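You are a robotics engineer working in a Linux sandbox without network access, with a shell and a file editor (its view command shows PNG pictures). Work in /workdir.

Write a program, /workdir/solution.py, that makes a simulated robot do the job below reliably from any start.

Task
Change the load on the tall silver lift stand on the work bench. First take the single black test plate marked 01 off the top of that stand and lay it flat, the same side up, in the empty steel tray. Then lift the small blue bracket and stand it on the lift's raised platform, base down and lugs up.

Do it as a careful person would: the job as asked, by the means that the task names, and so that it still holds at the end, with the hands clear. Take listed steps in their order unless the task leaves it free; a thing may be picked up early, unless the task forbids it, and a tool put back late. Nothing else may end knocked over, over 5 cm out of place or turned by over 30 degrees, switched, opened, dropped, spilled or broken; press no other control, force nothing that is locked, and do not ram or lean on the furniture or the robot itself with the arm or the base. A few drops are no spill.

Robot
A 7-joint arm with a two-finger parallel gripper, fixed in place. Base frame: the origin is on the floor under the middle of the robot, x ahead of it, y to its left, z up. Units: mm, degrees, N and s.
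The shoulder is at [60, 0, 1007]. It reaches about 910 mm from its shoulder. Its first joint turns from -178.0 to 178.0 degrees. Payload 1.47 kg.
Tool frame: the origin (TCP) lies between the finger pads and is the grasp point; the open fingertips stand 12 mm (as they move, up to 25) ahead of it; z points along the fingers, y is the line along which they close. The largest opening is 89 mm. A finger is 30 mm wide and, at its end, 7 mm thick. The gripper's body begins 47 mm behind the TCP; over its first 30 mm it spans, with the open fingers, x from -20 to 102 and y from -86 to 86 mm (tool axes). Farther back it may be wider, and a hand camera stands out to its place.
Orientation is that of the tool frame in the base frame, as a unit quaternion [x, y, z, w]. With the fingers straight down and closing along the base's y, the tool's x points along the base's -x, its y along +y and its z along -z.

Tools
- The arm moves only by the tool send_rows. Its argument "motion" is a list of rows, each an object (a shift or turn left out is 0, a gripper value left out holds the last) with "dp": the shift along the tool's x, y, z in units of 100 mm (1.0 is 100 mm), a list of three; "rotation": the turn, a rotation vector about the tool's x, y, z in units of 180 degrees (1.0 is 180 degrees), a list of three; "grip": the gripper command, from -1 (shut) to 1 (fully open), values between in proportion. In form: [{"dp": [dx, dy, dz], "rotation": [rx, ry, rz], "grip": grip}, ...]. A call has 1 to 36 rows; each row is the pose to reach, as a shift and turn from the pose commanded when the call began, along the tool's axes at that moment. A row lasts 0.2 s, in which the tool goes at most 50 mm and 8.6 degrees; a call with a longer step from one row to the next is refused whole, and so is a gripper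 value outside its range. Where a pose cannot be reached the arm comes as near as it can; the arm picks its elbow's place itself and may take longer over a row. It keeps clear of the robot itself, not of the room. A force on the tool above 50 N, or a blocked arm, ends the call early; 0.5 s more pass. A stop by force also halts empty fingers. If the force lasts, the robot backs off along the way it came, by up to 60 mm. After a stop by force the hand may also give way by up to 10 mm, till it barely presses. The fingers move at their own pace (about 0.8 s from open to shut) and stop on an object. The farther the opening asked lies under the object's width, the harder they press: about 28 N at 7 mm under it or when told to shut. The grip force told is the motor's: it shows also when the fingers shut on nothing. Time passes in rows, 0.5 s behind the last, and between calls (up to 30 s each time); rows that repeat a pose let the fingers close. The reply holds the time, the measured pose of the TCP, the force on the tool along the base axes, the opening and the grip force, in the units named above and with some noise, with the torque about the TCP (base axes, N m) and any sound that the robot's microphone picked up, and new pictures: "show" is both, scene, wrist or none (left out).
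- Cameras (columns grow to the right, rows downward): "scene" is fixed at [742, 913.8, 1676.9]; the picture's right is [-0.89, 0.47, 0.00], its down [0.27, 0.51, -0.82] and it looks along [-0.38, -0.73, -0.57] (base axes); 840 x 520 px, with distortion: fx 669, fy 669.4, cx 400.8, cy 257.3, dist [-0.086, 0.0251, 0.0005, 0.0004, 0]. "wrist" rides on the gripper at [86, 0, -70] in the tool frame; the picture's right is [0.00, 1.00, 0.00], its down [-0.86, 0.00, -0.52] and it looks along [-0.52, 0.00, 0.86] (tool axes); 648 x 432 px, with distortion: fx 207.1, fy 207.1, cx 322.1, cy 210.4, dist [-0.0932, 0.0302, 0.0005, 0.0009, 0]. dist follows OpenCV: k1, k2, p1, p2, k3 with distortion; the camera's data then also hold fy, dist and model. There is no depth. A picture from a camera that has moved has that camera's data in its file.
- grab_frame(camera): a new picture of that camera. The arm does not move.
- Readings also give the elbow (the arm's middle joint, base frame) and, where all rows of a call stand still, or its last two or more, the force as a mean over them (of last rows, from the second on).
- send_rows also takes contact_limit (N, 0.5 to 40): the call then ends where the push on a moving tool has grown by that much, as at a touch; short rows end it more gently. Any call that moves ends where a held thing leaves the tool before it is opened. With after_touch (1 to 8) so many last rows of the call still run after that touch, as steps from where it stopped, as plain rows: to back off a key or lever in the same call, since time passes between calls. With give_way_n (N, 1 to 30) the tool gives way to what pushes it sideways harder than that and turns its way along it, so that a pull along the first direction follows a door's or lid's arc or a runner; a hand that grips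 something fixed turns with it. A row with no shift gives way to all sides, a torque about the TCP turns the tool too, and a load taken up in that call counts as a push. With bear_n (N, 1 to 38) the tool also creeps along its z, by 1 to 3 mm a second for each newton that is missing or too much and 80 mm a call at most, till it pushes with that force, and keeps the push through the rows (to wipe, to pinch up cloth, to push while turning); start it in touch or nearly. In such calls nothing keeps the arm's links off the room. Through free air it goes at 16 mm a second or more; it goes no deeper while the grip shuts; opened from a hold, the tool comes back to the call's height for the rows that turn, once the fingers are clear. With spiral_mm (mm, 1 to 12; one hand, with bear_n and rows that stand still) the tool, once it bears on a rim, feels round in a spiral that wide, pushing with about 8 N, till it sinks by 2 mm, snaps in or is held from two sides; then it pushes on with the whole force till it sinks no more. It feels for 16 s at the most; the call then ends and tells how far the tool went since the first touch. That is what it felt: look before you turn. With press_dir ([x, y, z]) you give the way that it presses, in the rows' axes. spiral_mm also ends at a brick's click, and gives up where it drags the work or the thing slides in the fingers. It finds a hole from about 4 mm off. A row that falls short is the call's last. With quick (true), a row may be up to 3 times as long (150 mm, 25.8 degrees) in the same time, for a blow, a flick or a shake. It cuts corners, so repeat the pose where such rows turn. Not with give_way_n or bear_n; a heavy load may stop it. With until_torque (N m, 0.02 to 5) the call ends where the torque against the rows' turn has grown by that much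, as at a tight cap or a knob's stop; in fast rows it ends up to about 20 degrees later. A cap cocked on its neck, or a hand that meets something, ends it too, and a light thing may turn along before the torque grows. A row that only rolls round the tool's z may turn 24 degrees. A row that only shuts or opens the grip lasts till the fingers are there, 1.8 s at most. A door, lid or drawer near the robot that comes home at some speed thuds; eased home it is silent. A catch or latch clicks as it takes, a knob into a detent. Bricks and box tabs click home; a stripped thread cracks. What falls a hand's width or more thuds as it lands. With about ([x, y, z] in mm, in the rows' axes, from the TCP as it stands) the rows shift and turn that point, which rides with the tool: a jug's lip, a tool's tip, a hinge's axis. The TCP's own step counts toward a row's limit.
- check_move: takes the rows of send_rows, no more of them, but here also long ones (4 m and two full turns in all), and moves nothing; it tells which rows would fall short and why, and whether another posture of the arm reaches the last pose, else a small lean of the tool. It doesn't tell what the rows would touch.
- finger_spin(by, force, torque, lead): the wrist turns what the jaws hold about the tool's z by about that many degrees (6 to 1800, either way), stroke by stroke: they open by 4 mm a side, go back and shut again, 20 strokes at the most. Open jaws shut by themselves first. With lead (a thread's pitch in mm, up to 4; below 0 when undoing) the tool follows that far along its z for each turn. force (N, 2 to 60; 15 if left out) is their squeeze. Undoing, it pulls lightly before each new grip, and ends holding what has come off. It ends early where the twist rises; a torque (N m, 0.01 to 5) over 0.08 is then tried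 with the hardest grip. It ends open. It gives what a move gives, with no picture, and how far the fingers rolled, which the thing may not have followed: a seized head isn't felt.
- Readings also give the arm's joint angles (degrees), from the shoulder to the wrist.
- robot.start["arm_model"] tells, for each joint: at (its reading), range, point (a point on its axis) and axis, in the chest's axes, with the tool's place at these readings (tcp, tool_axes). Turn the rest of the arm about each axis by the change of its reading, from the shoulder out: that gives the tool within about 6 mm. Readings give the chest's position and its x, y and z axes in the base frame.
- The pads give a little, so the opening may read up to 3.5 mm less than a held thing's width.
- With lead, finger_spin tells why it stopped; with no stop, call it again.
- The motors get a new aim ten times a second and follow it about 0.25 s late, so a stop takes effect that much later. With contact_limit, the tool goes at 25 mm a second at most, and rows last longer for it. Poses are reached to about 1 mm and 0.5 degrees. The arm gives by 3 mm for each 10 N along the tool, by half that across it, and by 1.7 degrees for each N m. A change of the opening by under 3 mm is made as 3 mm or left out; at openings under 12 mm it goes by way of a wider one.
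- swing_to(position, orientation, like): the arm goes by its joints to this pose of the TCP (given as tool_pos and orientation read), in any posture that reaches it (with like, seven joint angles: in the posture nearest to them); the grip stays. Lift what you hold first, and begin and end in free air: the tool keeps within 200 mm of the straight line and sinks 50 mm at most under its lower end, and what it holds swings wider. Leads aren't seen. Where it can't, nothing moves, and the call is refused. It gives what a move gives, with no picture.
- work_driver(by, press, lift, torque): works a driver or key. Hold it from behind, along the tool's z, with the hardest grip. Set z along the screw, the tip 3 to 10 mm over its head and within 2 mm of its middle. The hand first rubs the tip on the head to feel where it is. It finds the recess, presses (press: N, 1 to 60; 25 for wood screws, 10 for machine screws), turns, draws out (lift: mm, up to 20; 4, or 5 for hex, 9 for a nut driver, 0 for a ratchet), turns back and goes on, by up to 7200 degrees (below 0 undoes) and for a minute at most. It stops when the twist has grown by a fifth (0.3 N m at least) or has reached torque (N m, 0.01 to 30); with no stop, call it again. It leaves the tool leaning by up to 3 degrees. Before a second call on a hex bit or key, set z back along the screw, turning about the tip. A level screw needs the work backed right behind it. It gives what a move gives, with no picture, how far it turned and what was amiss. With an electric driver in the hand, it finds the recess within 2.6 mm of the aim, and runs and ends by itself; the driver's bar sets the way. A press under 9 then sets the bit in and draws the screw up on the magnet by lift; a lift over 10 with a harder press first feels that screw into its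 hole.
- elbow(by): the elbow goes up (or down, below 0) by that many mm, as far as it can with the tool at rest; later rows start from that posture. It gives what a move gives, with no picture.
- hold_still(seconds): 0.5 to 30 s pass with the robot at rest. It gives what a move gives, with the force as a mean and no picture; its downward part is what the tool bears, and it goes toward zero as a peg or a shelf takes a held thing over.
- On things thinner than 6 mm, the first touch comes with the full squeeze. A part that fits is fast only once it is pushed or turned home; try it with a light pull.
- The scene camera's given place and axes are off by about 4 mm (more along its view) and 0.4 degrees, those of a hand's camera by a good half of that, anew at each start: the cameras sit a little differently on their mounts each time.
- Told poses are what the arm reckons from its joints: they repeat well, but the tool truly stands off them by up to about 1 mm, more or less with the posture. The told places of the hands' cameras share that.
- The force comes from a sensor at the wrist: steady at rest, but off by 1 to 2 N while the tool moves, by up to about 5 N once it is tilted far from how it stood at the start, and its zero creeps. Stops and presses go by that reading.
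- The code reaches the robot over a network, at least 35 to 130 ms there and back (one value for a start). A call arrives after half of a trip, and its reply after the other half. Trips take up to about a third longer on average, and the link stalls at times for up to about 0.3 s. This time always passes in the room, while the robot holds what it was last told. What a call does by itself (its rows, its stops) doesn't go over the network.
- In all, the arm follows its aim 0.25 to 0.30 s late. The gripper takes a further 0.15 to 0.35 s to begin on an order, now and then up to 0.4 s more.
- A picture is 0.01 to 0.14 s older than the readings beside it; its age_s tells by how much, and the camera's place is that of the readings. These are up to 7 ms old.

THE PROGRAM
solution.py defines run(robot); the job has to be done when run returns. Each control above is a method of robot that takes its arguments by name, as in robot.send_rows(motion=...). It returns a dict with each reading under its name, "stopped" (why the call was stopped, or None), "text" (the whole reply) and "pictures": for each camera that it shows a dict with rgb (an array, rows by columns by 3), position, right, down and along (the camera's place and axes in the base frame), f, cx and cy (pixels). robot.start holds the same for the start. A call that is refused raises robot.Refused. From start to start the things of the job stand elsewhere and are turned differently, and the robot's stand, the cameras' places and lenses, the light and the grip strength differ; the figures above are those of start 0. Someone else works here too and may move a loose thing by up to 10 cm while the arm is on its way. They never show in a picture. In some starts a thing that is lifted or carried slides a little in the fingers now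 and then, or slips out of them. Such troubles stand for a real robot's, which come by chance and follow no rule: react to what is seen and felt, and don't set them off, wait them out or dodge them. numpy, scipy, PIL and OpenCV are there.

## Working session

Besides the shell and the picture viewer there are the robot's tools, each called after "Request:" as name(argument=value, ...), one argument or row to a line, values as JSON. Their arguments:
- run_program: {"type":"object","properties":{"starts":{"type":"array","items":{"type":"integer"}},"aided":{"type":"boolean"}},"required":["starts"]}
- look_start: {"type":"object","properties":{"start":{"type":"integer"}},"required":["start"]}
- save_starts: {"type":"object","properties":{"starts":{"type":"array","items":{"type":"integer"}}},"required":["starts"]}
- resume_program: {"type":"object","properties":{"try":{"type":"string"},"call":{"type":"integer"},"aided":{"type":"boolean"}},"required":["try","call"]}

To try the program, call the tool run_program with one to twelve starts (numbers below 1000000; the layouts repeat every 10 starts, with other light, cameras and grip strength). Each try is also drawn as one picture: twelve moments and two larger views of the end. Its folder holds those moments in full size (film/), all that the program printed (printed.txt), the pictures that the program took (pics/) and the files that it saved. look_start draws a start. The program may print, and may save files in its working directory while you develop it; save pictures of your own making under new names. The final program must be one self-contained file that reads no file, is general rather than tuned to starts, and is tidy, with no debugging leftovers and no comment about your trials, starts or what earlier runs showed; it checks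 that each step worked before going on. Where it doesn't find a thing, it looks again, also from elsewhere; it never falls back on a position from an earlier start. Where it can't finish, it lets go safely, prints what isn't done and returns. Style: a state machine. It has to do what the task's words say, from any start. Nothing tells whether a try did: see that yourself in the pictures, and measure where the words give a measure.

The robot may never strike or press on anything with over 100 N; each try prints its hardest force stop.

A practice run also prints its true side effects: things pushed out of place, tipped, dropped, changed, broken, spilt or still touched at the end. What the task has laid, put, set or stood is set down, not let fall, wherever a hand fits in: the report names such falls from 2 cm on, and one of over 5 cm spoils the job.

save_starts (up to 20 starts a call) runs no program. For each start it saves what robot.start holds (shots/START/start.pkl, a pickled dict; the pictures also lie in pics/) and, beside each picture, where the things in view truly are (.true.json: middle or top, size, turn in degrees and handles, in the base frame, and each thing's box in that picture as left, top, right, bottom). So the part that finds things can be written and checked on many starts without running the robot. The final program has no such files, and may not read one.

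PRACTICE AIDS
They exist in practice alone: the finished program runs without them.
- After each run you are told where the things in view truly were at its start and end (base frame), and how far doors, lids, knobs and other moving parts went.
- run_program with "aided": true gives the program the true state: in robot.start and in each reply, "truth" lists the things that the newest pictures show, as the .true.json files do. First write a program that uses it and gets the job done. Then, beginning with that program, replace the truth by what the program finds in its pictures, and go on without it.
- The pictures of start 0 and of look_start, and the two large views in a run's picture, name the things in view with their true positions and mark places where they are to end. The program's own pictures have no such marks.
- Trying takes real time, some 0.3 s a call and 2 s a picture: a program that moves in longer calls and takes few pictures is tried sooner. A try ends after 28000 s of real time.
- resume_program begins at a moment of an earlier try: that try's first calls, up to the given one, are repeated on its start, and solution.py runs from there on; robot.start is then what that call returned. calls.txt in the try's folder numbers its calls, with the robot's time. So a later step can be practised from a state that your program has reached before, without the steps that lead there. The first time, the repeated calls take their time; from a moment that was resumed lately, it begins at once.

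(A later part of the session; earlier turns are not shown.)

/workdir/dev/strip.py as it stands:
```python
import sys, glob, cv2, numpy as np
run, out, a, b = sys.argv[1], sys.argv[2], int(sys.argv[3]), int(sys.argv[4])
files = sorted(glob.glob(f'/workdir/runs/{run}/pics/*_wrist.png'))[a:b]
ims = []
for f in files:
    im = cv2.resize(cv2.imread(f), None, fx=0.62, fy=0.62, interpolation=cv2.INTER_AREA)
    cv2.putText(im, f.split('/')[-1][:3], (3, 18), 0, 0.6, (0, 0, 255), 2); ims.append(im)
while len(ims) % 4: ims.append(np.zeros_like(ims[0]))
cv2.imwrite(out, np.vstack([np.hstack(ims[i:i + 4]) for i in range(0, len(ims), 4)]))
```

Request:
run_program(
  starts=[156,157,158,159,160,161,162,163,164,165,166,167],
)

```text
start 156: the program ran to its end; ended at 197 s after 129 calls; force stops 0; side effects: none; picture: runs/057_start156/film.png
truly, at the start (base frame, mm): black test plate middle [526.0, 443.0, 1216.0], turned -43.0 degrees; parts tray top [175.0, 377.0, 903.0], turned 137.0 degrees; small blue bracket middle [245.0, 234.0, 919.0], turned -140.0 degrees; lift platen top top [526.0, 443.0, 1213.0], turned -45.0 degrees; lift platen middle [526.0, 443.0, 1181.0], slid to 100.0 (shut 0.0, open 100.0); spanner middle [496.0, 243.0, 904.0], turned -48.0 degrees; hex key middle [602.0, 122.0, 902.0], turned -42.0 degrees; air vent button middle [604.0, 338.0, 938.0], slid to -0.0 (shut 0.0, open 3.0); air start button middle [576.0, 366.0, 938.0], slid to -0.0 (shut 0.0, open 3.0)
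truly, at the end (base frame, mm): black test plate middle [175.0, 375.0, 906.0], turned -43.0 degrees; parts tray top [175.0, 377.0, 903.0], turned 137.0 degrees; small blue bracket middle [526.0, 443.0, 1232.0], turned -135.0 degrees; lift platen top top [526.0, 443.0, 1213.0], turned -45.0 degrees; lift platen middle [526.0, 443.0, 1181.0], slid to 99.6 (shut 0.0, open 100.0)
truly, parts that move: lift platen slides from 0 (shut) to 100 (open) mm: 100 at the start, 99.6 to 100 on the way, 99.6 at the end; air vent button slides from 0 (shut) to 3 (open) mm: -0 at the start, -0 to -0 on the way, -0 at the end; air start button slides from 0 (shut) to 3 (open) mm: -0 at the start, -0 to -0 on the way, -0 at the end; lift lever turns from -25 (shut) to 25 (open) degrees: 25 at the start, 25 to 25 on the way, 25 at the end; pusher slides from 0 (shut) to 112 (open) mm: 0 at the start, 0 to 0 on the way, 0 at the end
PICK: the blue bracket left the fingers

start 157: the program ran to its end; ended at 121 s after 72 calls; force stops 0; side effects: none; picture: runs/057_start157/film.png
truly, at the start (base frame, mm): black test plate middle [491.0, 478.0, 1216.0], turned -43.0 degrees; parts tray top [290.0, 266.0, 903.0], turned 53.0 degrees; small blue bracket middle [472.0, -52.0, 919.0], turned -61.0 degrees; lift platen top top [491.0, 478.0, 1213.0], turned -45.0 degrees
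truly, at the end (base frame, mm): black test plate middle [290.0, 267.0, 906.0], turned -127.0 degrees; parts tray top [290.0, 266.0, 903.0], turned 53.0 degrees; small blue bracket middle [491.0, 480.0, 1232.0], turned 45.0 degrees; lift platen top top [491.0, 478.0, 1213.0], turned -45.0 degrees; lift platen middle [491.0, 478.0, 1181.0], slid to 99.8 (shut 0.0, open 100.0)
truly, parts that move: lift platen slides from 0 (shut) to 100 (open) mm: 100 at the start, 99.8 to 100 on the way, 99.8 at the end; air vent button slides from 0 (shut) to 3 (open) mm: -0 at the start, -0 to -0 on the way, -0 at the end; air start button slides from 0 (shut) to 3 (open) mm: -0 at the start, -0 to -0 on the way, -0 at the end; lift lever turns from -25 (shut) to 25 (open) degrees: 25 at the start, 25 to 25 on the way, 25 at the end

start 158: the program ran to its end; ended at 114 s after 68 calls; force stops 0; side effects: none; picture: runs/057_start158/film.png
truly, at the start (base frame, mm): black test plate middle [597.0, 513.0, 1216.0], turned -43.0 degrees; parts tray top [204.0, 421.0, 903.0], turned 170.0 degrees; small blue bracket middle [321.0, 270.0, 919.0], turned -34.0 degrees; lift platen top top [597.0, 513.0, 1213.0], turned -45.0 degrees; lift platen middle [597.0, 513.0, 1181.0], slid to 100.0 (shut 0.0, open 100.0)
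truly, at the end (base frame, mm): black test plate middle [205.0, 420.0, 906.0], turned -9.0 degrees; parts tray top [204.0, 421.0, 903.0], turned 170.0 degrees; small blue bracket middle [598.0, 515.0, 1232.0], turned -134.0 degrees; lift platen top top [597.0, 513.0, 1213.0], turned -45.0 degrees; lift platen middle [597.0, 513.0, 1181.0], slid to 99.8 (shut 0.0, open 100.0)
truly, parts that move: lift platen slides from 0 (shut) to 100 (open) mm: 100 at the start, 99.8 to 100 on the way, 99.8 at the end; air start button slides from 0 (shut) to 3 (open) mm: -0 at the start, -0 to -0 on the way, -0 at the end; air vent button slides from 0 (shut) to 3 (open) mm: -0 at the start, -0 to -0 on the way, -0 at the end; lift lever turns from -25 (shut) to 25 (open) degrees: 25 at the start, 25 to 25 on the way, 25 at the end; pusher slides from 0 (shut) to 112 (open) mm: 0 at the start, 0 to 0 on the way, 0 at the end

start 159: the program ran to its end; ended at 137 s after 86 calls; force stops 0; side effects: none; picture: runs/057_start159/film.png
truly, at the start (base frame, mm): black test plate middle [561.0, 407.0, 1216.0], turned -43.0 degrees; parts tray top [313.0, 359.0, 903.0], turned -125.0 degrees; small blue bracket middle [354.0, 35.0, 919.0], turned -57.0 degrees; lift platen top top [561.0, 407.0, 1213.0], turned -45.0 degrees; lift platen middle [561.0, 407.0, 1181.0], slid to 100.0 (shut 0.0, open 100.0)
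truly, at the end (base frame, mm): black test plate middle [313.0, 358.0, 906.0], turned -35.0 degrees; parts tray top [313.0, 359.0, 903.0], turned -125.0 degrees; small blue bracket middle [561.0, 408.0, 1232.0], turned -135.0 degrees; lift platen top top [561.0, 407.0, 1213.0], turned -45.0 degrees; lift platen middle [561.0, 407.0, 1181.0], slid to 99.8 (shut 0.0, open 100.0)
truly, parts that move: lift platen slides from 0 (shut) to 100 (open) mm: 100 at the start, 99.8 to 100 on the way, 99.8 at the end; air start button slides from 0 (shut) to 3 (open) mm: -0 at the start, -0 to -0 on the way, -0 at the end; air vent button slides from 0 (shut) to 3 (open) mm: -0 at the start, -0 to -0 on the way, -0 at the end; lift lever turns from -25 (shut) to 25 (open) degrees: 25 at the start, 25 to 25 on the way, 25 at the end; pusher slides from 0 (shut) to 112 (open) mm: 0 at the start, 0 to 0 on the way, 0 at the end
PICK: the blue bracket is not where it was

start 160: the program ran to its end; ended at 115 s after 71 calls; force stops 0; side effects: none; picture: runs/057_start160/film.png
truly, at the start (base frame, mm): black test plate middle [597.0, 514.0, 1216.0], turned -43.0 degrees; parts tray top [333.0, 363.0, 903.0], turned -64.0 degrees; small blue bracket middle [533.0, 88.0, 919.0], turned 169.0 degrees; lift platen top top [597.0, 514.0, 1213.0], turned -45.0 degrees
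truly, at the end (base frame, mm): black test plate middle [332.0, 363.0, 906.0], turned -64.0 degrees; parts tray top [333.0, 363.0, 903.0], turned -64.0 degrees; small blue bracket middle [596.0, 514.0, 1232.0], turned -135.0 degrees; lift platen top top [597.0, 514.0, 1213.0], turned -45.0 degrees; lift platen middle [597.0, 514.0, 1181.0], slid to 99.7 (shut 0.0, open 100.0)
truly, parts that move: lift platen slides from 0 (shut) to 100 (open) mm: 100 at the start, 99.7 to 100 on the way, 99.7 at the end; air start button slides from 0 (shut) to 3 (open) mm: -0 at the start, -0 to -0 on the way, -0 at the end; air vent button slides from 0 (shut) to 3 (open) mm: -0 at the start, -0 to -0 on the way, -0 at the end; lift lever turns from -25 (shut) to 25 (open) degrees: 25 at the start, 25 to 25 on the way, 25 at the end

start 161: the program ran to its end; ended at 251 s after 172 calls; force stops 0; side effects: none; picture: runs/057_start161/film.png
truly, at the start (base frame, mm): black test plate middle [561.0, 408.0, 1216.0], turned -43.0 degrees; parts tray top [214.0, 302.0, 903.0], turned 30.0 degrees; small blue bracket middle [332.0, 133.0, 919.0], turned 26.0 degrees; lift platen top top [561.0, 408.0, 1213.0], turned -45.0 degrees; lift platen middle [561.0, 408.0, 1181.0], slid to 100.0 (shut 0.0, open 100.0)
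truly, at the end (base frame, mm): black test plate middle [214.0, 302.0, 906.0], turned 30.0 degrees; parts tray top [214.0, 302.0, 903.0], turned 30.0 degrees; small blue bracket middle [561.0, 409.0, 1232.0], turned 45.0 degrees; lift platen top top [561.0, 408.0, 1213.0], turned -45.0 degrees; lift platen middle [561.0, 408.0, 1181.0], slid to 99.8 (shut 0.0, open 100.0)
truly, parts that move: lift platen slides from 0 (shut) to 100 (open) mm: 100 at the start, 99.7 to 100 on the way, 99.8 at the end; air start button slides from 0 (shut) to 3 (open) mm: -0 at the start, -0 to -0 on the way, -0 at the end; air vent button slides from 0 (shut) to 3 (open) mm: -0 at the start, -0 to -0 on the way, -0 at the end; lift lever turns from -25 (shut) to 25 (open) degrees: 25 at the start, 25 to 25 on the way, 25 at the end
PICK: the test plate left the fingers
PICK: the test plate left the fingers
PICK: the test plate left the fingers
PICK: the blue bracket left the fingers

start 162: the program ran to its end; ended at 149 s after 99 calls; force stops 0; side effects: none; picture: runs/057_start162/film.png
truly, at the start (base frame, mm): black test plate middle [526.0, 443.0, 1216.0], turned -43.0 degrees; parts tray top [327.0, 314.0, 903.0], turned 141.0 degrees; small blue bracket middle [407.0, 91.0, 919.0], turned 141.0 degrees; lift platen top top [526.0, 443.0, 1213.0], turned -45.0 degrees
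truly, at the end (base frame, mm): black test plate middle [326.0, 314.0, 906.0], turned -39.0 degrees; parts tray top [327.0, 314.0, 903.0], turned 141.0 degrees; small blue bracket middle [525.0, 442.0, 1232.0], turned -135.0 degrees; lift platen top top [526.0, 443.0, 1213.0], turned -45.0 degrees; lift platen middle [526.0, 443.0, 1181.0], slid to 99.7 (shut 0.0, open 100.0)
truly, parts that move: lift platen slides from 0 (shut) to 100 (open) mm: 100 at the start, 99.7 to 100 on the way, 99.7 at the end; air start button slides from 0 (shut) to 3 (open) mm: -0 at the start, -0 to -0 on the way, -0 at the end; air vent button slides from 0 (shut) to 3 (open) mm: -0 at the start, -0 to -0 on the way, -0 at the end; lift lever turns from -25 (shut) to 25 (open) degrees: 25 at the start, 25 to 25 on the way, 25 at the end
PICK: the fingers met something on their way to the test plate

start 163: the program ran to its end; ended at 131 s after 86 calls; force stops 0; side effects: none; picture: runs/057_start163/film.png
truly, at the start (base frame, mm): black test plate middle [491.0, 478.0, 1216.0], turned -43.0 degrees; parts tray top [254.0, 459.0, 903.0], turned 58.0 degrees; small blue bracket middle [394.0, 180.0, 919.0], turned 42.0 degrees; lift platen top top [491.0, 478.0, 1213.0], turned -45.0 degrees
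truly, at the end (base frame, mm): black test plate middle [255.0, 460.0, 906.0], turned 58.0 degrees; parts tray top [254.0, 459.0, 903.0], turned 58.0 degrees; small blue bracket middle [490.0, 479.0, 1232.0], turned 45.0 degrees; lift platen top top [491.0, 478.0, 1213.0], turned -45.0 degrees; lift platen middle [491.0, 478.0, 1181.0], slid to 99.8 (shut 0.0, open 100.0)
truly, parts that move: lift platen slides from 0 (shut) to 100 (open) mm: 100 at the start, 99.8 to 100 on the way, 99.8 at the end; air start button slides from 0 (shut) to 3 (open) mm: -0 at the start, -0 to -0 on the way, -0 at the end; air vent button slides from 0 (shut) to 3 (open) mm: -0 at the start, -0 to -0 on the way, -0 at the end; lift lever turns from -25 (shut) to 25 (open) degrees: 25 at the start, 25 to 25 on the way, 25 at the end; pusher slides from 0 (shut) to 112 (open) mm: 0 at the start, 0 to 0 on the way, 0 at the end
PICK: the blue bracket is not where it was

start 164: the program ran to its end; ended at 130 s after 84 calls; force stops 0; side effects: none; picture: runs/057_start164/film.png
truly, at the start (base frame, mm): black test plate middle [561.0, 478.0, 1216.0], turned -43.0 degrees; parts tray top [406.0, 450.0, 903.0], turned 123.0 degrees; small blue bracket middle [573.0, -15.0, 919.0], turned 7.0 degrees; lift platen top top [561.0, 478.0, 1213.0], turned -45.0 degrees
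truly, at the end (base frame, mm): black test plate middle [406.0, 449.0, 906.0], turned -58.0 degrees; parts tray top [406.0, 450.0, 903.0], turned 123.0 degrees; small blue bracket middle [561.0, 480.0, 1232.0], turned 45.0 degrees; lift platen top top [561.0, 478.0, 1213.0], turned -45.0 degrees; lift platen middle [561.0, 478.0, 1181.0], slid to 99.8 (shut 0.0, open 100.0)
truly, parts that move: lift platen slides from 0 (shut) to 100 (open) mm: 100 at the start, 99.8 to 100 on the way, 99.8 at the end; air start button slides from 0 (shut) to 3 (open) mm: -0 at the start, -0 to -0 on the way, -0 at the end; air vent button slides from 0 (shut) to 3 (open) mm: -0 at the start, -0 to -0 on the way, -0 at the end; lift lever turns from -25 (shut) to 25 (open) degrees: 25 at the start, 25 to 25 on the way, 25 at the end
LOWER: the blue bracket met something on its way down

start 165: the program ran to its end; ended at 178 s after 111 calls; force stops 0; side effects: none; picture: runs/057_start165/film.png
truly, at the start (base frame, mm): black test plate middle [561.0, 478.0, 1216.0], turned -43.0 degrees; parts tray top [330.0, 381.0, 903.0], turned -133.0 degrees; small blue bracket middle [532.0, 77.0, 919.0], turned -17.0 degrees; lift platen top top [561.0, 478.0, 1213.0], turned -45.0 degrees; lift platen middle [561.0, 478.0, 1181.0], slid to 100.0 (shut 0.0, open 100.0)
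truly, at the end (base frame, mm): black test plate middle [331.0, 381.0, 906.0], turned -43.0 degrees; parts tray top [330.0, 381.0, 903.0], turned -133.0 degrees; small blue bracket middle [561.0, 477.0, 1232.0], turned 45.0 degrees; lift platen top top [561.0, 478.0, 1213.0], turned -45.0 degrees; lift platen middle [561.0, 478.0, 1181.0], slid to 99.5 (shut 0.0, open 100.0)
truly, parts that move: lift platen slides from 0 (shut) to 100 (open) mm: 100 at the start, 99.5 to 100 on the way, 99.5 at the end; air start button slides from 0 (shut) to 3 (open) mm: -0 at the start, -0 to -0 on the way, -0 at the end; air vent button slides from 0 (shut) to 3 (open) mm: -0 at the start, -0 to -0 on the way, -0 at the end; lift lever turns from -25 (shut) to 25 (open) degrees: 25 at the start, 25 to 25 on the way, 25 at the end
CARRY: the blue bracket left the fingers
PICK: the blue bracket left the fingers

start 166: the program ran to its end; ended at 122 s after 76 calls; force stops 0; side effects: none; picture: runs/057_start166/film.png
truly, at the start (base frame, mm): black test plate middle [526.0, 443.0, 1216.0], turned -43.0 degrees; parts tray top [175.0, 377.0, 903.0], turned 137.0 degrees; small blue bracket middle [245.0, 234.0, 919.0], turned -140.0 degrees; lift platen top top [526.0, 443.0, 1213.0], turned -45.0 degrees
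truly, at the end (base frame, mm): black test plate middle [175.0, 378.0, 906.0], turned -43.0 degrees; parts tray top [175.0, 377.0, 903.0], turned 137.0 degrees; small blue bracket middle [527.0, 446.0, 1232.0], turned 45.0 degrees; lift platen top top [526.0, 443.0, 1213.0], turned -45.0 degrees; lift platen middle [526.0, 443.0, 1181.0], slid to 99.5 (shut 0.0, open 100.0)
truly, parts that move: lift platen slides from 0 (shut) to 100 (open) mm: 100 at the start, 99.5 to 100 on the way, 99.5 at the end; air start button slides from 0 (shut) to 3 (open) mm: -0 at the start, -0 to -0 on the way, -0 at the end; air vent button slides from 0 (shut) to 3 (open) mm: -0 at the start, -0 to -0 on the way, -0 at the end; lift lever turns from -25 (shut) to 25 (open) degrees: 25 at the start, 25 to 25 on the way, 25 at the end; pusher slides from 0 (shut) to 112 (open) mm: 0 at the start, 0 to 0 on the way, 0 at the end

start 167: the program ran to its end; ended at 113 s after 69 calls; force stops 0; side effects: none; picture: runs/057_start167/film.png
truly, at the start (base frame, mm): black test plate middle [491.0, 478.0, 1216.0], turned -43.0 degrees; parts tray top [290.0, 266.0, 903.0], turned 53.0 degrees; small blue bracket middle [472.0, -52.0, 919.0], turned -61.0 degrees; lift platen top top [491.0, 478.0, 1213.0], turned -45.0 degrees; lift platen middle [491.0, 478.0, 1181.0], slid to 100.0 (shut 0.0, open 100.0)
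truly, at the end (base frame, mm): black test plate middle [290.0, 265.0, 906.0], turned 53.0 degrees; parts tray top [290.0, 266.0, 903.0], turned 53.0 degrees; small blue bracket middle [492.0, 479.0, 1232.0], turned 45.0 degrees; lift platen top top [491.0, 478.0, 1213.0], turned -45.0 degrees; lift platen middle [491.0, 478.0, 1181.0], slid to 99.5 (shut 0.0, open 100.0)
truly, parts that move: lift platen slides from 0 (shut) to 100 (open) mm: 100 at the start, 99.5 to 100 on the way, 99.5 at the end; air start button slides from 0 (shut) to 3 (open) mm: -0 at the start, -0 to -0 on the way, -0 at the end; air vent button slides from 0 (shut) to 3 (open) mm: -0 at the start, -0 to -0 on the way, -0 at the end; lift lever turns from -25 (shut) to 25 (open) degrees: 25 at the start, 25 to 25 on the way, 25 at the end
```

```bash
cd /workdir && python3 dev/endcheck.py 057 /tmp/end057.png '{"156":[[175,375,908],[526,443,1232]],"157":[[290,267,908],[491,480,1232]],"158":[[205,420,908],[598,515,1232]],"159":[[313,358,908],[561,408,1232]],"160":[[332,363,908],[596,514,1232]],"161":[[214,302,908],[561,409,1232]],"162":[[326,314,908],[525,442,1232]],"163":[[255,460,908],[490,479,1232]],"164":[[406,449,908],[561,480,1232]],"165":[[331,381,908],[561,477,1232]],"166":[[175,378,908],[527,446,1232]],"167":[[290,265,908],[492,479,1232]]}'; python3 dev/strip.py 057_start162 /tmp/s162.png 1 13; python3 dev/strip.py 057_start161 /tmp/s161.png 1 21;  python3 dev/strip.py 057_start164 /tmp/s164.png 9 17; sed -n 1,32p runs/057_start162/calls.txt
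```

```text
1 0.8 s check_move
2 7.2 s send_rows
3 7.3 s grab_frame
4 7.5 s check_move
5 9.5 s send_rows
6 9.7 s grab_frame
7 16.4 s check_move
8 18.8 s send_rows
9 20.3 s send_rows
10 20.4 s grab_frame
11 22.7 s send_rows
12 22.7 s grab_frame
13 23.6 s send_rows
14 24.4 s send_rows
15 24.5 s grab_frame
16 25.6 s send_rows
17 26.8 s send_rows
18 27.6 s send_rows
19 29.6 s send_rows
20 30.4 s send_rows
21 32.0 s send_rows
22 33.2 s send_rows
23 34.0 s send_rows
24 35.1 s send_rows
25 35.9 s send_rows
26 38.1 s send_rows
27 38.2 s check_move
28 40.8 s send_rows
29 41.8 s send_rows
30 41.9 s grab_frame
31 42.1 s check_move
32 44.5 s send_rows
```

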